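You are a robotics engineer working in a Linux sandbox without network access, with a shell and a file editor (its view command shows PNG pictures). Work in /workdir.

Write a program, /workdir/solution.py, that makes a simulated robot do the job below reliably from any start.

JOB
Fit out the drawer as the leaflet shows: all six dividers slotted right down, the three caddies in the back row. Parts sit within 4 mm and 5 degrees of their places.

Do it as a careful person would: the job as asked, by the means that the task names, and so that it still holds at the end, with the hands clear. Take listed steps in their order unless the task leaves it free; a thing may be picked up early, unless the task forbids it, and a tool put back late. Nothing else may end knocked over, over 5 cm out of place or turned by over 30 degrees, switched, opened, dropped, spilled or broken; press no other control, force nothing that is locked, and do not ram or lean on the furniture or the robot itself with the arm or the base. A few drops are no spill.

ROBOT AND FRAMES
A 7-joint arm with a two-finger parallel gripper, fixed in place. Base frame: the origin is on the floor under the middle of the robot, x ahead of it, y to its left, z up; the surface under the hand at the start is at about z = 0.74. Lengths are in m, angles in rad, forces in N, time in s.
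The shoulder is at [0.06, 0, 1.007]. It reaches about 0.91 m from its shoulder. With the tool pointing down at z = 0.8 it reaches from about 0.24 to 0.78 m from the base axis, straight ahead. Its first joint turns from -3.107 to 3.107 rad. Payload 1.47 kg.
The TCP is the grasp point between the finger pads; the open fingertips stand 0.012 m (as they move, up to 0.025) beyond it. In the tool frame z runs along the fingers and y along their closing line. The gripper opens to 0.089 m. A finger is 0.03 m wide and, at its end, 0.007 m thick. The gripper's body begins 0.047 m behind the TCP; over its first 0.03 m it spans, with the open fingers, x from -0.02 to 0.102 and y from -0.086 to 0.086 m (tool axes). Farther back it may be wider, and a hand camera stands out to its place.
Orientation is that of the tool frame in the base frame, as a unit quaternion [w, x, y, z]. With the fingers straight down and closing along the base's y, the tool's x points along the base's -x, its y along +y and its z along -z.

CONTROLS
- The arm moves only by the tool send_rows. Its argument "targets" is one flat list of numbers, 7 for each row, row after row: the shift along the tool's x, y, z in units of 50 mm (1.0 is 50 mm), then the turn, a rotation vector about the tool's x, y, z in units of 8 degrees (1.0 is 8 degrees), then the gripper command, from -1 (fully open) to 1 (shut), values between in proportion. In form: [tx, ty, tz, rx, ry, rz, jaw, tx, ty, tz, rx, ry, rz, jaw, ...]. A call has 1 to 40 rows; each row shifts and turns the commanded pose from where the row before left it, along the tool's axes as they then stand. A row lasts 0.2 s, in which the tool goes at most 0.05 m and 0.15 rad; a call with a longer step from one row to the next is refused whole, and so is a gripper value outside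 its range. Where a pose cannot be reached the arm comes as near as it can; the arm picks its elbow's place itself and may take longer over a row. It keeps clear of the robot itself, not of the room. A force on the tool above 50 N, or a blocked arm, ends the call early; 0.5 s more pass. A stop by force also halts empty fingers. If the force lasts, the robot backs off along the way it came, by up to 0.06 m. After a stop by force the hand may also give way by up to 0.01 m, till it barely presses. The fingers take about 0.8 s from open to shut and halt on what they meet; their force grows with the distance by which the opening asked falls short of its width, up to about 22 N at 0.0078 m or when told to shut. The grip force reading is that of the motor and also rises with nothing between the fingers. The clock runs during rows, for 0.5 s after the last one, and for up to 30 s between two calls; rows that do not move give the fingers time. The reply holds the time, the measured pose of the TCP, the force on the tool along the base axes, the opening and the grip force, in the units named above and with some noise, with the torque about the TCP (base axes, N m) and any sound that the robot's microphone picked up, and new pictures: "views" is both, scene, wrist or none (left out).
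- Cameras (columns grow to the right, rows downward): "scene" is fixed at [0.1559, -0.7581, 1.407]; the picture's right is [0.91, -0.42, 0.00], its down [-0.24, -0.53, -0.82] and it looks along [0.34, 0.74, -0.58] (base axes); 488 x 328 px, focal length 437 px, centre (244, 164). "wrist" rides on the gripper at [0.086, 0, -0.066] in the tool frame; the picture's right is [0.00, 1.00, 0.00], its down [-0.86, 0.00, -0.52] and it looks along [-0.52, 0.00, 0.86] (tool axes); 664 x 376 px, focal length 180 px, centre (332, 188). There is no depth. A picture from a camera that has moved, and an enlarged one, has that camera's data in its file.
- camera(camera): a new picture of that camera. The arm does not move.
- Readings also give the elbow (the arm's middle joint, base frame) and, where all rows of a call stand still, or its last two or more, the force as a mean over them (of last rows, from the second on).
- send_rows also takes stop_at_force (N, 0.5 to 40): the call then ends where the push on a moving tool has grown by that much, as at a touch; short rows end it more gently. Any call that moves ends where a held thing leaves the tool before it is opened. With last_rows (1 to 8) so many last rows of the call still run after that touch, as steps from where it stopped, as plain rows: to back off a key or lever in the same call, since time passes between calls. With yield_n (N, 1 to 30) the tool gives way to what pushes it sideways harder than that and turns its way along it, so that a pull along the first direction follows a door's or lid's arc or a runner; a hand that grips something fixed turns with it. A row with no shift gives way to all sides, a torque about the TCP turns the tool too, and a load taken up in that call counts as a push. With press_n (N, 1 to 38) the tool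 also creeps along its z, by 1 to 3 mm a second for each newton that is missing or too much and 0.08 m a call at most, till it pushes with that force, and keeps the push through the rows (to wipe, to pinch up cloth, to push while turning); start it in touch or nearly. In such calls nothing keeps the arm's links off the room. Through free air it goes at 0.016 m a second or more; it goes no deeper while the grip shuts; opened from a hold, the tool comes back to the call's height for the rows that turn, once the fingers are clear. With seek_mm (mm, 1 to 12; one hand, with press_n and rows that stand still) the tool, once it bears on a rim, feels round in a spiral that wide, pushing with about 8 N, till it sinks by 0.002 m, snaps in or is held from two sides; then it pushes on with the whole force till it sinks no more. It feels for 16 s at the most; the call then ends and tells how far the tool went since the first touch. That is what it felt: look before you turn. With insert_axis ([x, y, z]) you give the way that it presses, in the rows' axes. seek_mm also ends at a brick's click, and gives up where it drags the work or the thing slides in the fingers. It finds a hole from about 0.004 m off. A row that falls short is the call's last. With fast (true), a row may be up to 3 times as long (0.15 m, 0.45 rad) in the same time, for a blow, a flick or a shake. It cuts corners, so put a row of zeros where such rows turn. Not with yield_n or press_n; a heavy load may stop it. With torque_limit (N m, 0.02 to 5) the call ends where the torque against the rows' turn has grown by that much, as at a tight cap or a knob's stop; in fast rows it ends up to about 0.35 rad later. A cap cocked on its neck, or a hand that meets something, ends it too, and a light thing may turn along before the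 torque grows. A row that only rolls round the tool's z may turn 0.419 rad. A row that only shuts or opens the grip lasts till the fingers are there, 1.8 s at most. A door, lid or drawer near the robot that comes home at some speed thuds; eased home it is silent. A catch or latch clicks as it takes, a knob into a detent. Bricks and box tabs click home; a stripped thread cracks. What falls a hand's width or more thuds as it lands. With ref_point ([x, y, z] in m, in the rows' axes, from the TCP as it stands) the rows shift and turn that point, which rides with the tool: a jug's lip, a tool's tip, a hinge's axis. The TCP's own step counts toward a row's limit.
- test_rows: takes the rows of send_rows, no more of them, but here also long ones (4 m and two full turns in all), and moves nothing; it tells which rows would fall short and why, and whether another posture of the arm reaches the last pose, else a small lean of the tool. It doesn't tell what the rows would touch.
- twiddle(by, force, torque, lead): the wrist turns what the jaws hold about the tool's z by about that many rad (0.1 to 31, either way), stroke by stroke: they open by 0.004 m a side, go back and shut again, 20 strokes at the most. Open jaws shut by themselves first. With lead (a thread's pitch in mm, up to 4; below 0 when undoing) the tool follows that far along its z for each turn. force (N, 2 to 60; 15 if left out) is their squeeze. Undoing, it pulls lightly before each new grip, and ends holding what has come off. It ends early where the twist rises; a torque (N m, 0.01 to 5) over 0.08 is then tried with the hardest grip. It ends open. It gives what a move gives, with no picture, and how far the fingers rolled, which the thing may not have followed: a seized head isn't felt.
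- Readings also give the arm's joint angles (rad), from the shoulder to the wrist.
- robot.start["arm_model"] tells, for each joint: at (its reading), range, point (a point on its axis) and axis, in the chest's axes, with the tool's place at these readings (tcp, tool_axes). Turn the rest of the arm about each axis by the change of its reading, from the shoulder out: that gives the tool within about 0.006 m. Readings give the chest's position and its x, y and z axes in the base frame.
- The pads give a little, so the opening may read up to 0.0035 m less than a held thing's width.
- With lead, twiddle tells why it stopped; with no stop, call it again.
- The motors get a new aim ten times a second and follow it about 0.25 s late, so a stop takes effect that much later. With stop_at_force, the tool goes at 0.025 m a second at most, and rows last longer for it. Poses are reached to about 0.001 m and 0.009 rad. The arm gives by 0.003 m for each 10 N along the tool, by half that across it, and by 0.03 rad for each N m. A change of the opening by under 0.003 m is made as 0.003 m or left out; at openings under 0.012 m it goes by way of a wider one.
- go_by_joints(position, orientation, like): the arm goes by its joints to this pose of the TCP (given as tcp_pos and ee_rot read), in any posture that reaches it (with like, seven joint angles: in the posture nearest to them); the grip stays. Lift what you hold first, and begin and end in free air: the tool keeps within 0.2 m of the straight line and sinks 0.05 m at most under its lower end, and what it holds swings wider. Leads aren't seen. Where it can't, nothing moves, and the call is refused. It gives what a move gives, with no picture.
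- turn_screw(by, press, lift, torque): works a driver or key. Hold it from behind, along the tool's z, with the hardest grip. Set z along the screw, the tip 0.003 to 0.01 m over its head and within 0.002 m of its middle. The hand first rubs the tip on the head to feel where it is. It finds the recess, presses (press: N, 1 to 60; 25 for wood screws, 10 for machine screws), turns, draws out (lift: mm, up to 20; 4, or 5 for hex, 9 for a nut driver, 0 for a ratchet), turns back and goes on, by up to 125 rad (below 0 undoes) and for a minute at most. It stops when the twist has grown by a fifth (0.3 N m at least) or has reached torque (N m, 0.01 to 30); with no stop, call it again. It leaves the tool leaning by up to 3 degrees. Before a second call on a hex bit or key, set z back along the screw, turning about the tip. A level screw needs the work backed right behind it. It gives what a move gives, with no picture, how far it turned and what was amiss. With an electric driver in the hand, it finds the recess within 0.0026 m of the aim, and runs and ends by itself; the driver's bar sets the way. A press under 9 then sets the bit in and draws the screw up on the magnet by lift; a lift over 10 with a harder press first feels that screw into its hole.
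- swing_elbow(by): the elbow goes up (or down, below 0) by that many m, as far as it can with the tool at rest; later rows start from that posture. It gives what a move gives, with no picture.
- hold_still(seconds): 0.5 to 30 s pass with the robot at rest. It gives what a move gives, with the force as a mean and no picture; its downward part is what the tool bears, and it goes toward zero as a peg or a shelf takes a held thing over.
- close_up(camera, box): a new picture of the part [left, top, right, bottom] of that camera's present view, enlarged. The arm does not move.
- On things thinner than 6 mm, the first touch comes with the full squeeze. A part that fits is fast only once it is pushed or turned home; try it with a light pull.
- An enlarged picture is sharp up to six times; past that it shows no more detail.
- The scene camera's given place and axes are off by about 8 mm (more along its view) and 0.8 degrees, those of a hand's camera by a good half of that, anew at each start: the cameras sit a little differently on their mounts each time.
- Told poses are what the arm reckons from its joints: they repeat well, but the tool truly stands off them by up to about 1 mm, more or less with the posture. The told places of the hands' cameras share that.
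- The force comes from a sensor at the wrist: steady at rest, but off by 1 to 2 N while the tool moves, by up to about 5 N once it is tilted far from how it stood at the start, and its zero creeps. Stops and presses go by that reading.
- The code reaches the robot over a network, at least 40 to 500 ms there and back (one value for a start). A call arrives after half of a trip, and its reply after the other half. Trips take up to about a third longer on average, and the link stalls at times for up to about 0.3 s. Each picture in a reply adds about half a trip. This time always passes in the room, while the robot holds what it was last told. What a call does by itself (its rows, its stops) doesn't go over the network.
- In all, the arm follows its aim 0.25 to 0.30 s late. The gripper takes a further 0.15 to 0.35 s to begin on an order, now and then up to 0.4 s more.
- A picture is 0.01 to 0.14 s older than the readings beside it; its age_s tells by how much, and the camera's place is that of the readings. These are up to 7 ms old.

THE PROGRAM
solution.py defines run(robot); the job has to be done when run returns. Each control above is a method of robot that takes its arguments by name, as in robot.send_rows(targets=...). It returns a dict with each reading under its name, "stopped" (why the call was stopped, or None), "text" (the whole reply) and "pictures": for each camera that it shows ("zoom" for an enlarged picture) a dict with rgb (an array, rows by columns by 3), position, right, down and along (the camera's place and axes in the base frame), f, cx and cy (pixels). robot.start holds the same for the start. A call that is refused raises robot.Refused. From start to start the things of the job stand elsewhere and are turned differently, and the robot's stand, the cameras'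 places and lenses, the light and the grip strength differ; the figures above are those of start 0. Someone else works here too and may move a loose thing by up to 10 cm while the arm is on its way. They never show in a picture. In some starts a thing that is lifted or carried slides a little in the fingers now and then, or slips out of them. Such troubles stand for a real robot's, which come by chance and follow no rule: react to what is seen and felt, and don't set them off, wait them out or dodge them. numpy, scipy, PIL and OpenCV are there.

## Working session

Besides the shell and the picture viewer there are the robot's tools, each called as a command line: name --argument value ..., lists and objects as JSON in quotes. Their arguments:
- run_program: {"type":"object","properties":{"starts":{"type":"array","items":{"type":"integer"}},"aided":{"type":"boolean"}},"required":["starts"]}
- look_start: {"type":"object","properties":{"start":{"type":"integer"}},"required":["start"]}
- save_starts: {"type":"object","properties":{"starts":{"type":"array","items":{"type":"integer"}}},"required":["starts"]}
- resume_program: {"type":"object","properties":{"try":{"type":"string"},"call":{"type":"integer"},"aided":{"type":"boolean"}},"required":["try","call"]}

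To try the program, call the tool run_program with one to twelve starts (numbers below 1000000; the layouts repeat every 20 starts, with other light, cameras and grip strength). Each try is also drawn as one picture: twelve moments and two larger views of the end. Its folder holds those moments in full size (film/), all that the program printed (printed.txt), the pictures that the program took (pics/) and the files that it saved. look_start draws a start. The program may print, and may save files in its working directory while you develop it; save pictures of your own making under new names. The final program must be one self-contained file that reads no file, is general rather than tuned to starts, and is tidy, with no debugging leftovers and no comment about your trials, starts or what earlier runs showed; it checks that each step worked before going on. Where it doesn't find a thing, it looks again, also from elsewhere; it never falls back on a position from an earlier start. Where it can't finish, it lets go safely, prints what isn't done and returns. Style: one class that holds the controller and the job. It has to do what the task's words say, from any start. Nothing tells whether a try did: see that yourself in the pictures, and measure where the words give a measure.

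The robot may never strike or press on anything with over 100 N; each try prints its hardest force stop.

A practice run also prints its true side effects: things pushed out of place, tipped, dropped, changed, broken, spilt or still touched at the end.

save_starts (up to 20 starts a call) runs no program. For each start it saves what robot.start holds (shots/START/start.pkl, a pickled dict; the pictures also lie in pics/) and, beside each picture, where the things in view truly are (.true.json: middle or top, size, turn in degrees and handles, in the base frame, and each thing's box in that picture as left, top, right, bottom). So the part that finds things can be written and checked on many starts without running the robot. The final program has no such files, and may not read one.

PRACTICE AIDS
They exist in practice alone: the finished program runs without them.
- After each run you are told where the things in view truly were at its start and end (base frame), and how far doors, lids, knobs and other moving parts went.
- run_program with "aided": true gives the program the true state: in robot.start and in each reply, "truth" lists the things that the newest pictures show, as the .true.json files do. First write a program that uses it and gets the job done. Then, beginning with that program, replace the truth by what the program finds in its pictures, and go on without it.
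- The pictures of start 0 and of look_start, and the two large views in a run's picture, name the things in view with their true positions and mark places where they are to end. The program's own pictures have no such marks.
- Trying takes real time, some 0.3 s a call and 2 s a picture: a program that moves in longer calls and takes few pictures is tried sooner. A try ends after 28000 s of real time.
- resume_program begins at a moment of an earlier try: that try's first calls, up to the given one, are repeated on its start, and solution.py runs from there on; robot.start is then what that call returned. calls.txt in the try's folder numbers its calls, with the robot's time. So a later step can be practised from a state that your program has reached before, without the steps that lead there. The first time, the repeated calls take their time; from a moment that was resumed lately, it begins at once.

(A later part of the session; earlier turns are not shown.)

```bash
cd /workdir; ls; ls dev runs; wc -l dev/core.py dev/proto.py; cat dev/core.py
```

```text
dev
pics
runs
shots
solution.py
start0
v
dev:
core.py
fit1.py
fit2.pkl
fit2.py
fit3.pkl
fit3.py
fit4.py
geo.py
o1.py
proto.py

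runs:
002_start5
003_start5
004_start5
005_start5
006_start5
007_start5
008_start5
  309 dev/core.py
  280 dev/proto.py
  589 total
"""Fits out a grooved drawer with six dividers and three caddies."""
from types import SimpleNamespace as Record

import cv2
import numpy as np
from scipy.spatial.transform import Rotation

MM = 0.001
DEG = np.pi / 180
TABLE_Z = 0.74
BOARD = 0.009
FLOOR, RIM, PANEL_TOP = 0.006, 0.066, 0.078
THICK, HEIGHT, SLOT = 0.006, 0.056, 0.0068
ROW, COLUMN = 0.058, 0.047
FINGERTIP = 0.0245
FULL_OPENING = 0.089


# ---------------------------------------------------------------- poses

def pose(xyz=(0, 0, 0), turn=(0, 0, 0)):
    """4 x 4 pose from a position and a rotation vector."""
    T = np.eye(4)
    T[:3, :3] = Rotation.from_rotvec(turn).as_matrix()
    T[:3, 3] = xyz
    return T


def upright(xyz, yaw=0.0):
    return pose(xyz, (0, 0, yaw))


def twist(six):
    return pose(six[:3], six[3:6])


def untwist(T):
    return np.r_[T[:3, 3], Rotation.from_matrix(T[:3, :3]).as_rotvec()]


def inverse(T):
    return np.linalg.inv(T)


def apply(T, points):
    return points @ T[:3, :3].T + T[:3, 3]


def raised(T, height):
    return pose((0, 0, height)) @ T


def yaw_of(T):
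    return np.arctan2(T[1, 0], T[0, 0])


def wrap(angle):
    return (angle + np.pi) % (2 * np.pi) - np.pi


def hand_down(xyz, heading, lean=0.0):
    """Tool pose, fingers down, camera side towards heading and lifted by lean."""
    return upright(xyz, heading) @ pose(turn=(0, -lean, 0)) @ pose(turn=(np.pi, 0, 0))


def heading_of(tool):
    return np.arctan2(tool[0, 1], -tool[1, 1]) + 0.0


# ---------------------------------------------------------------- shapes

def loop(points):
    return [(points[i - 1], points[i]) for i in range(len(points))]


def rectangle(x0, x1, y0, y1, z):
    return loop([(x0, y0, z), (x1, y0, z), (x1, y1, z), (x0, y1, z)])


def make_shape(name, edges, boxes, **facts):
    """A shape is its edges, cut into short pieces, and the boxes that make up its body."""
    points, directions, spans, owners = [], [], [], []
    for index, (a, b) in enumerate(np.array(edges, float)):
        length = np.linalg.norm(b - a)
        count = max(3, round(length / (4 * MM)))
        usable = length - 1.6 * MM
        for k in range(count):
            points.append((a + b) / 2 + (b - a) / length * usable * ((k + 0.5) / count - 0.5))
            directions.append((b - a) / length)
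            spans.append(usable / count)
            owners.append(index)
    return Record(name=name, points=np.array(points), directions=np.array(directions), spans=np.array(spans),
                  owners=np.array(owners), boxes=np.array(boxes, float).reshape(-1, 3, 2), **facts)


def divider_shape(name, length, top_slots=(), foot_slots=(), cut_end=False, grip_at=0.0):
    """A board along x, standing on z = 0; a cut end lies towards +x."""
    half, side, middle = length / 2, THICK / 2, HEIGHT / 2

    def stretches(slots, end):
        stops = [-half] + [x + s * SLOT / 2 for x in slots for s in (-1, 1)] + [end]
        return list(zip(stops[::2], stops[1::2]))

    edges, boxes = [], []
    for x0, x1 in stretches(top_slots, half):
        bevel0, bevel1 = MM * (x0 > -half), MM * (x1 < half)
        edges += rectangle(x0 + bevel0, x1 - bevel1, -side, side, HEIGHT)
        edges += [((x, y, middle), (x, y, HEIGHT)) for x in (x0, x1) for y in (-side, side)]
        boxes.append((x0, x1, -side, side, middle, HEIGHT))
    for x0, x1 in stretches(foot_slots, half - cut_end * 0.0064):
        edges += [((x, y, 0), (x, y, middle)) for x in (x0, x1) for y in (-side, side)]
        edges += [((x0, y, 0), (x1, y, 0)) for y in (-side, side)]
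        boxes.append((x0, x1, -side, side, 0, middle))
    for x in top_slots:
        edges += rectangle(x - SLOT / 2, x + SLOT / 2, -side, side, middle)
    return make_shape(name, edges, boxes, length=length, width=THICK, height=HEIGHT, cut_end=cut_end,
                      grip=upright((grip_at, 0, HEIGHT)))


def caddy_shape():
    """An open box along y with its handle across the middle, along x."""
    x, y, z, wall, side, top = 0.0275, 0.043, 0.047, 0.0035, THICK / 2, 0.078
    edges = rectangle(-x, x, -y, y, z - 0.4 * MM) + rectangle(wall - x, x - wall, wall - y, y - wall, z - 0.4 * MM)
    edges += rectangle(-0.013, 0.013, -side, side, top)
    edges += [((a, b, 0), (a, b, z)) for a in (-x, x) for b in (-y, y)]
    for s in (-1, 1):
        edges += [((s * 0.0185, b, top - 0.005), (s * 0.024, b, z)) for b in (-side, side)]
    boxes = [(-x, x, -y, wall - y, 0, z - MM), (-x, x, y - wall, y, 0, z - MM), (-x, wall - x, -y, y, 0, z - MM),
             (x - wall, x, -y, y, 0, z - MM), (-0.0185, 0.0185, -side, side, 0, top - 0.005),
             (-0.013, 0.013, -side, side, 0, top)]
    return make_shape("caddy", edges, boxes, length=2 * x, width=2 * y, height=top, cut_end=False,
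                      grip=upright((0, 0, top)))


def drawer_shape():
    """The drawer, x from its front to its back, about the middle of its underside."""
    x, y, wall = 0.118, 0.138, 0.012
    edges = rectangle(-x - wall, x + wall, -y - wall, y + wall, RIM)
    for s in (-1, 1):
        for grooves, half, place in (((-COLUMN, COLUMN), y, lambda t, z: (s * x, t, z)),
                                     ((-ROW, 0, ROW) if s > 0 else (-ROW, ROW), x, lambda t, z: (t, s * y, z))):
            stops = [-half] + [g + k * SLOT / 2 for g in grooves for k in (-1, 1)] + [half]
            edges += [(place(a + MM, RIM), place(b - MM, RIM)) for a, b in zip(stops[::2], stops[1::2])]
            edges += [(place(t, FLOOR + 0.015), place(t, RIM - MM)) for t in stops[1:-1]]
    edges += rectangle(-0.1438, -0.1302, -0.1498, 0.1498, PANEL_TOP - 0.3 * MM)
    boxes = [(-x - wall, -x, -y, y, 0, RIM), (x, x + wall, -y, y, 0, RIM),
             (-x - wall, x + wall, -y - wall, -y, 0, RIM), (-x - wall, x + wall, y, y + wall, 0, RIM),
             (-0.1438, -0.1302, -0.1498, 0.1498, 0, PANEL_TOP - 0.4 * MM)]
    return make_shape("drawer", edges, boxes)


def hand_boxes(opening):
    """Boxes in the tool frame that hold whatever of the gripper its camera can see."""
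    gap = opening / 2
    boxes = [(-0.05, 0.045, -0.09, 0.09, -0.15, -0.044)]
    for s in (-1, 1):
        boxes += [(-0.017, 0.017, *sorted((s * (gap - MM), s * (gap + 0.012))), -0.05, 0.027),
                  (-0.021, 0.021, *sorted((s * (gap - MM), s * (gap + 0.05))), -0.05, -0.005)]
    return np.array(boxes).reshape(-1, 3, 2)


DRAWER = drawer_shape()
LONG = divider_shape("long divider", 0.2428, top_slots=(-ROW, 0, ROW))
FULL = divider_shape("full-width divider", 0.2828, foot_slots=(-COLUMN, COLUMN), grip_at=0.015)
MIDDLE = divider_shape("middle divider", 0.1914, foot_slots=(-0.0013,), cut_end=True, grip_at=0.03)
SHORT = divider_shape("short divider", 0.0974, cut_end=True)
CADDY = caddy_shape()

# The leaflet's steps in their order: each part and its place in the drawer's frame.
STEPS = [
    (LONG, upright((0, COLUMN, FLOOR))),
    (LONG, upright((0, -COLUMN, FLOOR))),
    (FULL, upright((ROW, 0, FLOOR), -np.pi / 2)),
    (MIDDLE, upright((0, 0.0457, FLOOR), -np.pi / 2)),
    (SHORT, upright((-ROW, 0.0927, FLOOR), -np.pi / 2)),
    (SHORT, upright((-ROW, -0.0927, FLOOR), np.pi / 2)),
    (CADDY, upright((0.0895, 2 * COLUMN, FLOOR))),
    (CADDY, upright((0.0895, 0, FLOOR))),
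    (CADDY, upright((0.0895, -2 * COLUMN, FLOOR))),
]


# ---------------------------------------------------------------- edges in pictures

def project(view, points):
    """Pixels and depths of points given in the base frame."""
    local = apply(inverse(view.camera), points)
    depth = np.maximum(local[..., 2], 1e-4)
    return view.centre + view.focal * local[..., :2] / depth[..., None], depth


def hidden(points, eye, bodies):
    """Which points have one of the bodies, pairs of boxes and a pose, between them and the eye."""
    result = np.zeros(len(points), bool)
    for boxes, T in bodies:
        start = apply(inverse(T), points)[:, None]
        ray = apply(inverse(T), eye) - start
        ray[np.abs(ray) < 1e-9] = 1e-9
        a, b = (boxes[:, :, 0] + 0.2 * MM - start) / ray, (boxes[:, :, 1] - 0.2 * MM - start) / ray
        enter, leave = np.minimum(a, b).max(2), np.maximum(a, b).min(2)
        result |= ((leave > np.maximum(enter, 0)) & (enter < 1)).any(1)
    return result


def edge_profiles(view, shape, T, bodies, reach):
    """Contrast across each visible piece of the shape's edges, up to reach on either side."""
    points = apply(T, shape.points)
    pixels, depth = project(view, points)
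    along = (project(view, points + shape.directions @ T[:3, :3].T * MM)[0] - pixels) / MM
    scale = view.focal / depth
    size = np.array(view.image.shape[1::-1])
    seen = (depth > 0.02) & (pixels > 4).all(1) & (pixels < size - 5).all(1)
    seen &= np.linalg.norm(along, axis=1) > 0.25 * scale
    seen[seen] = ~hidden(points[seen], view.camera[:3, 3], bodies + [(shape.boxes, T)] + view.bodies)
    if not seen.any():
        return None
    pixels, along, scale = pixels[seen], along[seen], scale[seen]
    normals = along[:, ::-1] * (-1, 1) / np.linalg.norm(along, axis=1, keepdims=True)
    limit = np.maximum(reach * scale, 1.5)
    steps = int(2 * limit.max()) + 4
    offsets = np.arange(-steps, steps + 1) / 2
    colours = 0
    for k in np.linspace(-0.4, 0.4, 7):
        spots = (pixels + k * shape.spans[seen, None] * along)[:, None] + offsets[:, None] * normals[:, None]
        colours += cv2.remap(view.image, spots.astype(np.float32), None, cv2.INTER_LINEAR,
                             borderMode=cv2.BORDER_REPLICATE) / 7
    contrast = np.linalg.norm(colours[:, 2:] - colours[:, :-2], axis=2)
    return Record(view=view, index=np.flatnonzero(seen), pixels=pixels, normals=normals, scale=scale, limit=limit,
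                  offsets=offsets[1:-1], contrast=contrast)


def pick_edges(found):
    """Adds to the profiles where each has its edge (pixels along the normal) and how much that counts."""
    c, rows = found.contrast, np.arange(len(found.contrast))
    peaks = c[:, 1:-1] * (c[:, 1:-1] >= c[:, 2:]) * (c[:, 1:-1] > c[:, :-2])
    away = np.abs(found.offsets[1:-1]) / found.limit[:, None]
    peaks = peaks * np.maximum(1 - 0.6 * away ** 2, 0) * (away <= 1)
    best = peaks.argmax(1) + 1
    before, at, after = c[rows, best - 1], c[rows, best], c[rows, best + 1]
    found.offset = found.offsets[best] + 0.25 * (before - after) / np.minimum(before - 2 * at + after, -1e-6)
    found.weight = np.where(peaks.max(1) > 2.5, at / (at + 8), 0)
    return found


def shift_across(found, shape, T):
    """How far the pieces move across their edges in the picture when the shape stands at T."""
    pixels = project(found.view, apply(T, shape.points[found.index]))[0]
    return ((pixels - found.pixels) * found.normals).sum(1)


def jacobian(function, count):
    base = function(np.zeros(count))
    return base, np.stack([(function(step) - base) / 1e-5 for step in np.eye(count) * 1e-5], 1)


def robust_solve(residuals, weights, state, spread, tolerance):
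    """The step that best zeroes the residuals, outliers discounted, with state kept near zero by spread."""
    base, slopes = jacobian(residuals, len(state))
    step = np.zeros(len(state))
    for _ in range(8):
        w = weights / (1 + ((base + slopes @ step) / tolerance) ** 2)
        normal = slopes.T @ (slopes * w[:, None]) + np.diag(1 / np.square(spread))
        step = -np.linalg.solve(normal, slopes.T @ (w * base) + state / np.square(spread))
    return step, np.sqrt(np.diag(np.linalg.inv(normal)))


def snap(views, shape, T, bodies, grids, pivot):
    """The pose with the most edge under its outline, among all steps {axis: values} about the pivot."""
    steps = np.zeros((int(np.prod([len(g) for g in grids.values()])), 6))
    steps[:, list(grids)] = np.stack(np.meshgrid(*grids.values()), -1).reshape(len(steps), -1)
    extent = np.abs(steps).max(0)
    reach = np.linalg.norm(extent[:3]) + extent[3:].max() * np.abs(shape.points).max()
    score = np.zeros(len(steps))
    for view in views:
        found = edge_profiles(view, shape, T, bodies, reach)
        if found is None:
            continue
        slopes = jacobian(lambda v: shift_across(found, shape, T @ pivot @ twist(v) @ inverse(pivot)), 6)[1]
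        strength = (found.contrast / (found.contrast + 15)).astype(np.float32)
        for profile, slope in zip(strength, slopes):
            score += np.interp(steps @ slope, found.offsets, profile)
    return T @ pivot @ twist(steps[score.argmax()]) @ inverse(pivot)


def fit(views, shape, T, bodies, spread, reaches=(1.5 * MM, MM, 0.7 * MM), pivot=np.eye(4)):
    """Refines a pose on the edges near it. Spread is how far it may be off, along and about the pivot's axes."""
    state, error, support, count = np.zeros(6), np.array(spread), 0.0, 0

    def moved(v):
        return T @ pivot @ twist(v) @ inverse(pivot)

    for reach in reaches:
        founds = [edge_profiles(view, shape, moved(state), bodies, reach) for view in views]
        founds = [pick_edges(found) for found in founds if found is not None]
        if not founds:
            break

        def residuals(step):
            return np.concatenate([shift_across(f, shape, moved(state + step)) - f.offset for f in founds])

        weights, scale = (np.concatenate([getattr(f, key) for f in founds]) for key in ("weight", "scale"))
        step, error = robust_solve(residuals, weights, state, spread, np.maximum(0.3 * reach * scale, 0.4))
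        agrees = (weights > 0.3) & (np.abs(residuals(step)) < np.maximum(0.5 * MM * scale, 0.7))
        state, support, count = state + step, agrees.mean(), int(agrees.sum())
    return Record(pose=moved(state), error=error, support=support, count=count)


def span(half, step):
    return np.arange(-round(half / step), round(half / step) + 1) * step
```

```bash
cd /workdir; cat dev/proto.py
```

```text
class Trouble(Exception):
    pass


CAMERA_IN_TOOL = pose((0.0863, 0, -0.066)) @ pose(turn=(0, -0.5439, 0)) @ pose(turn=(0, 0, np.pi / 2))
PLANAR = (0.01, 0.01, 0.0005, 0.001, 0.001, 0.05)
np.set_printoptions(precision=2, suppress=True, linewidth=170)
import pickle


class Job:
    def __init__(self, robot):
        self.robot = robot
        self.reply = robot.start
        self.tool = self.tool_of(robot.start)
        self.aim = self.tool.copy()
        self.jaw = -1.0
        self.mount = np.eye(4)
        self.shoulder = np.array(robot.start["chest position"]) + robot.start["arm_model"]["point"][0]
        self.seated = []
        self.log = []
        self.truth = {}
        self.note(robot.start)

    def note(self, reply, tag=''):
        for t in reply.get('truth', []):
            if 'size' not in t or 'leaflet' in t['name']: continue
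            L = self.truth.setdefault(t['name'], [])
            key = (tuple(t['centre']), t['yaw'], t['tilt'])
            if key not in L:
                L.append(key)
                if self.reply is not self.robot.start:
                    loc = apply(inverse(self.tool), np.array(t['centre'])) * 1000
                    print('      truth', reply.get('time'), t['name'], key, 'in tool', loc if np.linalg.norm(loc) < 100 else '')

    def tool_of(self, reply):
        w, x, y, z = reply["ee_rot"]
        return pose(reply["tcp_pos"], Rotation.from_quat([x, y, z, w]).as_rotvec())

    def take(self, reply):
        self.reply, self.tool = reply, self.tool_of(reply)
        self.note(reply)
        if reply['stopped'] or 'sound' in reply['text'] or 'hear' in reply['text']: print('      reply:', [l for l in reply['text'].split('\n') if not l.startswith(('joint', 'chest', 'elbow', 'ee_rot'))])
        return reply

    def view_of(self, picture, tag=''):
        told = np.eye(4)
        told[:3, :3] = Rotation.from_matrix(np.array([picture[k] for k in ("right", "down", "along")]).T).as_matrix()
        told[:3, 3] = picture["position"]
        tool = told @ inverse(CAMERA_IN_TOOL)
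        self.log.append(dict(picture, tag=tag, opening=self.reply['opening'], mount=self.mount, tool=self.tool, truth=self.reply.get('truth')))
        return Record(image=cv2.GaussianBlur(picture["rgb"].astype(np.float32), (0, 0), 0.7), told=told,
                      camera=told @ self.mount, focal=picture["f"], tool=tool,
                      centre=np.array([picture["cx"], picture["cy"]]) - 0.5,
                      bodies=[(hand_boxes(self.reply["opening"]), tool)])

    def look(self, box=None, tag=''):
        if box is None:
            r = self.robot.camera(camera="wrist"); self.note(r)
            return self.view_of(r["pictures"]["wrist"], tag)
        r = self.robot.close_up(camera="wrist", box=[int(b) for b in box]); self.note(r)
        return self.view_of(r["pictures"]["zoom"], tag)

    def bearing(self, T):
        return np.arctan2(T[1, 3] - self.shoulder[1], T[0, 3] - self.shoulder[0])

    def wrist_angle(self, T):
        return wrap(heading_of(T) - self.bearing(T))

    def stretch(self, T):
        offset = T[:3, 3] - 0.247 * T[:3, 2] - self.shoulder
        along = offset @ T[:3, 2]
        return np.hypot(along, np.linalg.norm(offset - along * T[:3, 2]) - 0.076)

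    def path(self, a, b, step, turn_step):
        turn = self.wrist_angle(b) - self.wrist_angle(a) + wrap(self.bearing(b) - self.bearing(a))
        rest = untwist(inverse(upright((0, 0, 0), turn) @ a) @ b)[3:]
        count = int(max(np.linalg.norm(b[:3, 3] - a[:3, 3]) / step, (abs(turn) + np.linalg.norm(rest)) / turn_step)) + 1
        poses = []
        for k in np.arange(1, count + 1) / count:
            T = upright((0, 0, 0), k * turn) @ a @ pose(turn=k * rest)
            T[:3, 3] = a[:3, 3] + k * (b[:3, 3] - a[:3, 3])
            poses.append(T)
        return poses

    def move(self, *goals, step=0.035, **options):
        poses = [self.aim]
        for goal in goals:
            poses += self.path(poses[-1], goal, step, 0.12)
        for first in range(0, len(poses) - 1, 40):
            part = poses[first:first + 41]
            rows = [np.r_[untwist(inverse(a) @ b) / ([0.05] * 3 + [8 * DEG] * 3), self.jaw] for a, b in zip(part, part[1:])]
            reply = self.take(self.robot.send_rows(targets=np.ravel(rows).tolist(), views="none", **options))
            self.aim = part[-1]
            if reply["stopped"]:
                self.aim = self.tool.copy()
                return False
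        return True

    def travel(self, *goals, **options):
        ok = self.move(*goals, **options)
        miss = untwist(inverse(self.aim) @ self.tool)
        if not ok or np.abs(miss[:3]).max() > 3 * MM or np.abs(miss[3:]).max() > 0.03:
            print('   MISS', miss * 1000, self.reply['text'])
            self.aim = self.tool.copy()
            raise Trouble("move")
        self.aim = self.aim @ twist(0.3 * miss)

    def grip(self, opening):
        self.jaw = float(1 - 2 * opening / FULL_OPENING)
        self.take(self.robot.send_rows(targets=[0.0] * 6 + [self.jaw], views="none"))

    def by_joints(self, T):
        x, y, z, w = Rotation.from_matrix(T[:3, :3]).as_quat()
        like = [self.bearing(T), -0.2, 0, 2.0, 0, 1.3, -self.wrist_angle(T)]
        self.take(self.robot.go_by_joints(position=T[:3, 3].tolist(), orientation=[w, x, y, z], like=[float(q) for q in like]))
        self.aim = self.tool.copy()

    def bodies(self, drawer=True):
        return [(DRAWER.boxes, self.drawer)] * drawer + [(s.boxes, self.drawer @ T) for s, T in self.seated]

    def calibrate(self):
        views = []
        for turn, lean, shift, height in ((0, 0, (0, 0), 0.25), (70, 10, (0, 0), 0.22), (0, 35, (-0.03, 0), 0.18), (-70, 10, (0, 0), 0.22)):
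            T = self.drawer @ hand_down((*shift, height), turn * DEG, lean * DEG)
            self.travel(T) if views else self.by_joints(T)
            view = self.look(tag='cal')
            top = pose((0, 0, RIM))
            guess = snap([view], DRAWER, self.drawer, [], {0: span(0.02, 0.002), 1: span(0.02, 0.002), 2: span(0.018, 0.003), 5: span(2 * DEG, DEG)}, top)
            seen = fit([view], DRAWER, guess, [], (0.02,) * 3 + (0.03,) * 3, (3 * MM, 2 * MM, 2 * MM, MM), top)
            print('cal', untwist(inverse(self.drawer) @ seen.pose) * 1000, seen.support, seen.count)
            view.seen = inverse(view.camera) @ seen.pose
            views.append(view)
        spread = np.array([0.01] * 3 + [0.02] * 3 + [0.05] * 3 + [0.002, 0.002, 0.1])
        state, start = np.zeros(12), self.drawer
        corners = np.array([(x, y, RIM) for x in (-0.13, 0.13) for y in (-0.15, 0.15)])
        for _ in range(3):
            def gaps(step):
                s = state + step
                return np.ravel([apply(v.told @ twist(s[:6]) @ v.seen, corners) - apply(start @ twist(s[6:]), corners) for v in views]) / MM
            state = state + robust_solve(gaps, 1.0, state, spread, 2.0)[0]
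        print('handeye', state * 1000, np.abs(gaps(0 * state)).max())
        for reach in (1.5 * MM, MM, MM):
            for v in views:
                v.camera = v.told @ twist(state[:6])
            founds = [pick_edges(edge_profiles(v, DRAWER, start @ twist(state[6:]), [], reach)) for v in views]

            def residuals(step):
                s = state + step
                for v in views:
                    v.camera = v.told @ twist(s[:6])
                return np.concatenate([shift_across(f, DRAWER, start @ twist(s[6:])) - f.offset for f in founds])
            step, err = robust_solve(residuals, np.concatenate([f.weight for f in founds]), state, spread, 0.4)
            state = state + step
        print('refined', state * 1000, err * 1000, np.median(np.abs(residuals(0 * step))))
        self.mount, self.drawer = twist(state[:6]), start @ twist(state[6:])
        print('drawer', untwist(self.drawer) * 1000)

    def true_pose(self, shape):
        r = self.robot.camera(camera='scene'); self.note(r)
        out = []
        for t in r['truth']:
            if t['name'].endswith(shape.name):
                T = upright((*t['centre'][:2], self.drawer[2, 3]), t['yaw'] * DEG + (shape is CADDY) * np.pi / 2)
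                loc = apply(inverse(self.drawer), T[:3, 3])
                if abs(loc[1]) > 0.15 or abs(loc[0]) > 0.15:
                    if t['tilt'] > 5: raise Trouble('tilted')
                    out.append((abs(loc[1]) + loc[0] * .2, T))
        return min(out, key=lambda o: o[0])[1]

    def plan(self, shape, at, place):
        options = []
        for lean in (30, 40) if shape is FULL else (0, 10, 20, 30, 40, 45):
            for flip in (0, np.pi):
                for swap in (0,) if shape.cut_end else (0, np.pi):
                    if flip and shape.cut_end: continue
                    grasp = upright((0, 0, 0), flip) @ shape.grip @ hand_down((0, 0, 0), 0, lean * DEG) @ pose((0, 0, FINGERTIP - 0.022))
                    goal = place @ upright((0, 0, 0), swap)
                    tools = [at @ grasp, self.drawer @ goal @ grasp]
                    stretch = max(self.stretch(raised(T, h)) for T in tools for h in (0, 0.1))
                    cost = lean + 5000 * max(stretch - 0.63, 0) + 3 * sum(abs(self.wrist_angle(T)) ** 2 for T in tools)
                    options.append((cost, lean, stretch, grasp, goal))
        cost, lean, stretch, grasp, goal = min(options, key=lambda o: o[0])
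        print('plan', shape.name, lean, stretch)
        return grasp, goal

    def in_hand(self, shape, held, tag):
        view = self.look((166, 0, 498, 188) if shape is not CADDY else (166, 60, 498, 248), tag)
        pivot = inverse(held) @ pose(turn=(0, 0, 0))
        pivot[:3, :3] = np.eye(3)
        guess = snap([view], shape, view.tool @ held, [], {0: span(0.006, 0.0007), 1: span(MM, 0.25 * MM), 2: span(0.006, 0.002)}, pivot)
        seen = fit([view], shape, guess, [], (0.005, MM, 0.005, 0.003, 0.03, 0.01), (MM, 0.6 * MM, 0.4 * MM), pivot)
        new = inverse(view.tool) @ seen.pose
        print('  in hand', tag, untwist(inverse(held @ pivot) @ new @ pivot) * 1000, 'err', seen.error * 1000, 'support %.2f %d' % (seen.support, seen.count), 'tool y %.2f' % ((new @ pivot)[1, 3] * 1000))
        self.log[-1].update(shape=shape.name, held=new)
        return new, view

    def step(self, shape, place):
        at = self.true_pose(shape)
        grasp, goal = self.plan(shape, at, place)
        clear = self.drawer[2, 3] + 0.17
        def high(T): return raised(T, max(clear - T[2, 3], 0))
        self.grip(0.028)
        self.travel(high(self.aim), high(at @ grasp))
        for attempt in range(3):
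            view = self.look(tag='pick')
            guess = snap([view], shape, at, self.bodies(), {0: span(0.004, MM), 1: span(0.004, MM)}, np.eye(4))
            seen = fit([view], shape, guess, self.bodies(), PLANAR)
            print('  seen', untwist(inverse(at) @ seen.pose) * 1000, seen.error * 1000, '%.2f %d' % (seen.support, seen.count))
            new = self.true_pose(shape)
            if np.linalg.norm(new[:2, 3] - at[:2, 3]) < 0.003: break
            print('  MOVED'); at = new
            grasp, goal = self.plan(shape, at, place)
            self.travel(high(at @ grasp))
        at = seen.pose
        self.travel(raised(at @ grasp, 0.03))
        ok = self.move(at @ grasp, stop_at_force=6)
        self.grip(0)
        print('  gripped', ok, self.reply['opening'], self.reply['grasp_force'], self.reply['force'], self.reply['wrist_torque'])
        held = inverse(self.tool) @ at
        held, _ = self.in_hand(shape, held, 'gripped')
        self.travel(raised(self.aim, 0.02), step=0.01)
        self.travel(raised(self.aim, 0.08))
        held, _ = self.in_hand(shape, held, 'lifted')
        up = self.drawer @ raised(goal, 0.095) @ inverse(held)
        self.travel(up)
        self.travel(self.drawer @ raised(goal, RIM - FLOOR + 0.008) @ inverse(held))
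        for attempt in range(3):
            held, view = self.in_hand(shape, held, 'hover')
            wide = self.look(tag='hoverwide')
            bodies = self.bodies(False) + [(shape.boxes, wide.tool @ held)]
            guess = snap([wide], DRAWER, self.drawer, bodies, {0: span(0.004, MM), 1: span(0.004, MM)}, np.eye(4))
            seen = fit([wide, view], DRAWER, guess, bodies, PLANAR)
            print('  drawer', untwist(inverse(self.drawer) @ seen.pose) * 1000, seen.error * 1000, '%.2f %d' % (seen.support, seen.count))
            self.drawer = self.drawer @ twist(untwist(inverse(self.drawer) @ seen.pose) * (1, 1, 0, 0, 0, 1))
            target = self.drawer @ raised(goal, RIM - FLOOR + 0.003)
            for k in range(8):
                self.travel(target @ twist(np.array([2, 2, 6, 10, 10, 15]) * MM * (1, 1, 1, 0, 0, 1)) @ inverse(held), target @ inverse(held))
                miss = untwist(inverse(target) @ self.tool @ held)
                print('  landed', miss * 1000)
                if abs(miss[0]) < 0.3 * MM and abs(miss[1]) + abs(miss[5]) * shape.length / 2 < 0.7 * MM: break
            ok = self.move(raised(self.aim, -0.012), step=0.002, stop_at_force=3)
            print('  entered', ok, untwist(inverse(self.drawer @ goal) @ self.tool @ held) * 1000, self.reply['force'], self.reply['wrist_torque'])
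            if ok: break
            self.travel(self.drawer @ raised(goal, RIM - FLOOR + 0.008) @ inverse(held))
        else:
            raise Trouble('no entry')
        ok = self.move(raised(self.aim, -0.055), step=0.005, stop_at_force=6)
        depth = untwist(inverse(self.drawer @ goal) @ self.tool @ held)
        print('  down', ok, depth * 1000, self.reply['force'], self.reply['wrist_torque'])
        if depth[2] > 0.003: raise Trouble('stuck')
        self.grip(0.024)
        self.travel(raised(self.aim, 0.06))
        view = self.look(tag='check')
        seen = fit([view], shape, self.drawer @ goal, self.bodies(), (0.002, 0.002, 0.003, 0.01, 0.01, 0.01))
        print('  check', untwist(inverse(self.drawer @ goal) @ seen.pose) * 1000, seen.error * 1000, '%.2f %d' % (seen.support, seen.count))
        self.seated.append((shape, goal))

    def run(self):
        T = {t['name']: t for t in self.robot.start['truth']}
        f = T['full-width divider']
        self.drawer = upright((*f['centre'][:2], TABLE_Z + BOARD), f['yaw'] * DEG) @ pose((0.012, -0.187, 0))
        self.calibrate()
        for shape, place in STEPS:
            self.step(shape, place)
        self.travel(raised(self.aim, 0.08))


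def run(robot):
    job = Job(robot)
    try:
        job.run()
    except Trouble as t:
        print('TROUBLE', t)
        job.note(robot.camera(camera='scene')); job.look(tag='trouble')
        print(job.reply['text'], job.reply['truth'])
    finally:
        pickle.dump(job.log, open('log.pkl', 'wb'))
```

run_program --starts '[5]' --aided true

```text
start 5: the program ran to its end; ended at 44 s after 31 calls; force stops 0; side effects: drawer long is still touched; picture: runs/009_start5/film.png
truly, at the start (base frame, m): long divider middle [0.4, 0.272, 0.777], turned 0.0 degrees; long divider middle [0.4, 0.232, 0.777], turned 0.0 degrees; full-width divider middle [0.4, 0.192, 0.777], turned 0.0 degrees; middle divider middle [0.4, -0.185, 0.777], turned 0.0 degrees; short divider middle [0.325, -0.22, 0.777], turned 0.0 degrees; short divider middle [0.475, -0.22, 0.777], turned 0.0 degrees; oak caddy middle [0.284, -0.279, 0.788], turned 0.0 degrees; oak caddy middle [0.4, -0.279, 0.788], turned 0.0 degrees; oak caddy middle [0.516, -0.279, 0.788], turned 0.0 degrees; grooved drawer middle [0.394, 0.005, 0.788], turned -90.0 degrees; parts board middle [0.4, -0.01, 0.751], turned -90.0 degrees; drawer leaflet middle [0.735, -0.089, 0.873], turned -87.0 degrees
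truly, at the end (base frame, m): long divider middle [0.4, 0.272, 0.777], turned 0.0 degrees; long divider middle [0.414, 0.052, 0.813], turned 0.0 degrees; full-width divider middle [0.4, 0.192, 0.777], turned 0.0 degrees; middle divider middle [0.4, -0.185, 0.777], turned 0.0 degrees; short divider middle [0.325, -0.22, 0.777], turned 0.0 degrees; short divider middle [0.475, -0.22, 0.777], turned 0.0 degrees; oak caddy middle [0.284, -0.279, 0.788], turned 0.0 degrees; oak caddy middle [0.4, -0.279, 0.788], turned 0.0 degrees; oak caddy middle [0.516, -0.279, 0.788], turned 0.0 degrees; grooved drawer middle [0.394, 0.005, 0.788], turned -90.0 degrees; parts board middle [0.4, -0.01, 0.751], turned -90.0 degrees; drawer leaflet middle [0.735, -0.089, 0.873], turned -87.0 degrees; orange t-shirt middle [0.421, 0.428, 0.757], its own corners (two of the hem, then the upper outer ends) [[0.296, 0.386, 0.742], [0.256, 0.417, 0.742], [0.377, 0.5, 0.741], [0.349, 0.502, 0.741]], the middle of its top edge [0.533, 0.407, 0.742], 25% lying open

opening: 0.0061
grasp_force: 19.8
joint angles: [-0.471, -0.215, 0.639, 2.653, 0.209, 0.639, -0.005]
elbow: [0.0548, 0.038, 1.3021]
joints allow a turn about the tool's z of: [3.665, -3.142]
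chest position: [-0.0, -0.0002, 1.0071]
chest axes: [[1.0, 0.0, 0.0], [0.0, 1.0, 0.0], [0.0, 0.0, 1.0]]
stopped in row 7: the force on the tool changed by as much as was asked; the commanded pose now lies on the row's line, as far along as the tool got [{'name': 'long divider', 'centre': [0.4, 0.272, 0.777], 'size': [0.243, 0.006, 0.056], 'yaw': 0.0, 'tilt': 0, 'foot_top_z': [0.749, 0.805]}, {'name': 'long divider', 'centre': [0.414, 0.052, 0.813], 'size': [0.243, 0.006, 0.056], 'yaw': 0.0, 'tilt': 15, 'foot_top_z': [0.755, 0.87]}, {'name': 'full-width divider', 'centre': [0.4, 0.192, 0.777], 'size': [0.283, 0.006, 0.056], 'yaw': 0.0, 'tilt': 0, 'foot_top_z': [0.749, 0.805]}, {'name': 'middle divider', 'centre': [0.4, -0.185, 0.777], 'size': [0.191, 0.006, 0.056], 'yaw': 0.0, 'tilt': 0, 'foot_top_z': [0.749, 0.805]}, {'name': 'short divider', 'centre': [0.325, -0.22, 0.777], 'size': [0.097, 0.006, 0.056], 'yaw': 0.0, 'tilt': 0, 'foot_top_z': [0.749, 0.805]}, {'name': 'short divider', 'centre': [0.475, -0.22, 0.777], 'size': [0.097, 0.006, 0.056], 'yaw': 0.0, 'tilt': 0, 'foot_top_z': [0.749, 0.805]}, {'name': 'oak caddy', 'centre': [0.284, -0.279, 0.788], 'size': [0.086, 0.055, 0.078], 'yaw': 0.0, 'tilt': 0, 'foot_top_z': [0.749, 0.827]}, {'name': 'oak caddy', 'centre': [0.4, -0.279, 0.788], 'size': [0.086, 0.055, 0.078], 'yaw': 0.0, 'tilt': 0, 'foot_top_z': [0.749, 0.827]}, {'name': 'oak caddy', 'centre': [0.516, -0.279, 0.788], 'size': [0.086, 0.055, 0.078], 'yaw': 0.0, 'tilt': 0, 'foot_top_z': [0.749, 0.827]}, {'name': 'grooved drawer', 'centre': [0.394, 0.005, 0.788], 'size': [0.3, 0.297, 0.078], 'yaw': -90.0, 'tilt': 0, 'foot_top_z': [0.749, 0.827]}, {'name': 'parts board', 'centre': [0.4, -0.01, 0.751], 'size': [0.595, 0.35, 0.023], 'yaw': -90.0, 'tilt': 0, 'foot_top_z':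 [0.74, 0.763]}, {'name': 'drawer leaflet', 'centre': [0.735, -0.089, 0.873], 'size': [0.42, 0.193, 0.265], 'yaw': -87.0, 'tilt': 0, 'foot_top_z': [0.74, 1.005]}, {'name': 'orange t-shirt', 'centre': [0.421, 0.428, 0.757], 'corners': [[0.558, 0.322, 0.746], [0.554, 0.536, 0.741], [0.274, 0.519, 0.741], [0.227, 0.325, 0.742]], 'top_z': 0.809, 'own_corners': [[0.296, 0.386, 0.742], [0.256, 0.417, 0.742], [0.377, 0.5, 0.741], [0.349, 0.502, 0.741]], 'lies_open': 0.25, 'neck': [0.533, 0.407, 0.742]}]
```

```bash
cd /workdir; cat runs/009_start5/printed.txt | cut -c1-400 | head -70; ls runs/009_start5 runs/009_start5/pics
```

```text
cal [ -0.19   1.09 -11.87   2.87  -4.95 -10.29] 0.9431968295904888 714
cal [ -0.38   2.99 -11.87   4.55  -1.32 -10.11] 0.9567496723460026 730
cal [  6.32   1.09 -10.06   6.84  -3.87  -9.17] 0.9960159362549801 500
cal [  0.8   -1.45 -11.85  -2.    -3.44 -10.88] 0.959792477302205 740
handeye [ -0.52   5.17 -10.01  -3.84   4.44  -4.36  -0.67   0.47  -0.37   0.63  -0.41  -4.76] 0.36082417401750444
refined [ 0.11  5.23 -9.94 -3.51  2.09 -2.69 -0.67  0.55 -0.42  1.11 -0.83 -7.23] [0.51 0.33 0.27 1.2  1.66 1.38 0.06 0.06 0.24 1.11 1.11 1.55] 0.1518911239495484
drawer [411.33   5.55 748.58   1.11  -0.83  -7.23]
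plan long divider 0 0.36451226724123414
  seen [-0.81  0.1  -0.06  0.   -0.04 -5.72] [0.34 0.14 0.45 1.   1.   1.64] 0.98 170
      truth 24.7 folded orange t-shirt ((0.752, 0.465, 0.75), -1.0, 0) in tool 
      truth 24.7 folded orange t-shirt ((0.757, 0.471, 0.769), 1.0, 0) in tool 
      truth 28.3 long divider ((0.4, 0.233, 0.777), 0.0, 0) in tool [ 0.35 -0.45 25.  ]
  gripped True 0.0061 19.4 [0.2, 0.2, 0.5] [-0.09, 0.02, 0.01]
  in hand gripped [ 0.31  0.22  1.76  0.02  3.15 -2.81] err [ 0.31  0.15  1.59  2.9  20.24  1.91] support 1.00 44 tool y -0.22
      truth 30.1 long divider ((0.4, 0.232, 0.797), 0.0, 0) in tool [ 0.75  0.45 24.6 ]
      truth 31.5 long divider ((0.4, 0.233, 0.877), 0.0, 0) in tool [ 0.35 -0.4  25.1 ]
  in hand lifted [-0.11 -0.01 -0.08 -0.02  3.93 -1.  ] err [ 0.3   0.16  1.61  2.93 20.51  1.95] support 1.00 44 tool y 0.01
      truth 33.8 long divider ((0.412, 0.053, 0.877), 0.0, 1) in tool [ 0.6  -0.15 24.71]
      truth 34.9 long divider ((0.412, 0.052, 0.85), 0.0, 1) in tool [ 0.45  0.4  24.6 ]
  in hand hover [-0.6   0.12 -0.18  0.16 20.33 -2.17] err [ 0.37  0.17  1.84  2.85 21.22  2.  ] support 0.96 47 tool y -0.13
      truth None long divider ((0.412, 0.053, 0.85), 0.0, 1) in tool [ 0.45 -0.6  24.61]
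  drawer [-0.43 -0.28 -0.18 -0.91  0.46  0.06] [0.05 0.06 0.07 0.67 0.77 0.32] 0.98 500
      truth 36.8 long divider ((0.414, 0.052, 0.845), 0.0, 2) in tool [ 0.36  0.1  24.82]
  landed [ 0.94 -0.12  0.17  1.21  0.2  -0.53]
      truth 38.0 long divider ((0.413, 0.053, 0.845), 0.0, 2) in tool [ 0.04  0.1  25.31]
  landed [ 0.23  0.87  0.67  1.23  0.2  -2.53]
      truth 39.1 long divider ((0.413, 0.052, 0.845), 0.0, 2) in tool [ 0.4   0.1  25.03]
  landed [-0.06 -0.13  0.37  1.25 -1.8  -2.53]
      truth 41.3 long divider ((0.413, 0.052, 0.833), 0.0, 5) in tool [ 0.9   0.35 24.93]
  entered True [-0.68  0.05 51.27 -0.78  2.19 -2.56] [0.4, 0.5, 0.0] [-0.07, 0.02, 0.0]
      truth 43.4 long divider ((0.414, 0.052, 0.813), 0.0, 15) in tool [ 0.71  0.05 24.74]
      reply: ['time: 43.4', 'tcp_pos: [0.4124, 0.052, 0.8377]', 'force: [1.5, 0.5, 0.9]', 'wrist_torque: [-0.07, -0.03, -0.01]', 'opening: 0.0061', 'grasp_force: 19.8', "stopped in row 7: the force on the tool changed by as much as was asked; the commanded pose now lies on the row's line, as far along as the tool got"]
  down False [ 0.73 -0.26 31.07 -0.72 -5.81 -2.56] [1.5, 0.5, 0.9] [-0.07, -0.03, -0.01]
TROUBLE stuck
time: 43.4
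tcp_pos: [0.4124, 0.052, 0.8377]
ee_rot: [-0.001, 1.0, -0.001, 0.018]
force: [1.5, 0.5, 0.9]
wrist_torque: [-0.07, -0.03, -0.01]
opening: 0.0061
grasp_force: 19.8
joint angles: [-0.471, -0.215, 0.639, 2.653, 0.209, 0.639, -0.005]
elbow: [0.0548, 0.038, 1.3021]
joints allow a turn about the tool's z of: [3.665, -3.142]
chest position: [-0.0, -0.0002, 1.0071]
chest axes: [[1.0, 0.0, 0.0], [0.0, 1.0, 0.0], [0.0, 0.0, 1.0]]
stopped in row 7: the force on the tool changed by as much as was asked; the commanded pose now lies on the row's line, as far along as the tool got [{'name': 'long divider', 'centre': [0.4, 0.272, 0.777], 'size': [0.243, 0.006, 0.056], 'yaw': 0.0, 'tilt': 0, 'foot_top_z': [0.749, 0.805]}, {'name': 'long divider', 'centre': [0.414, 0.052, 0.813], 'size': [0.243, 0.006, 0.056], 'yaw': 0.0, 'tilt': 
runs/009_start5:
calls.txt
film
film.png
log.pkl
pics
printed.txt
solution.py

runs/009_start5/pics:
000_scene.json
000_scene.png
000_wrist.json
000_wrist.png
002_wrist.json
002_wrist.png
005_wrist.json
005_wrist.png
007_wrist.json
007_wrist.png
010_wrist.json
010_wrist.png
011_scene.json
011_scene.png
015_wrist.json
015_wrist.png
016_scene.json
016_scene.png
020_zoom.json
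020_zoom.png
024_zoom.json
024_zoom.png
028_zoom.json
028_zoom.png
029_wrist.json
029_wrist.png
036_scene.json
036_scene.png
037_wrist.json
037_wrist.png
```

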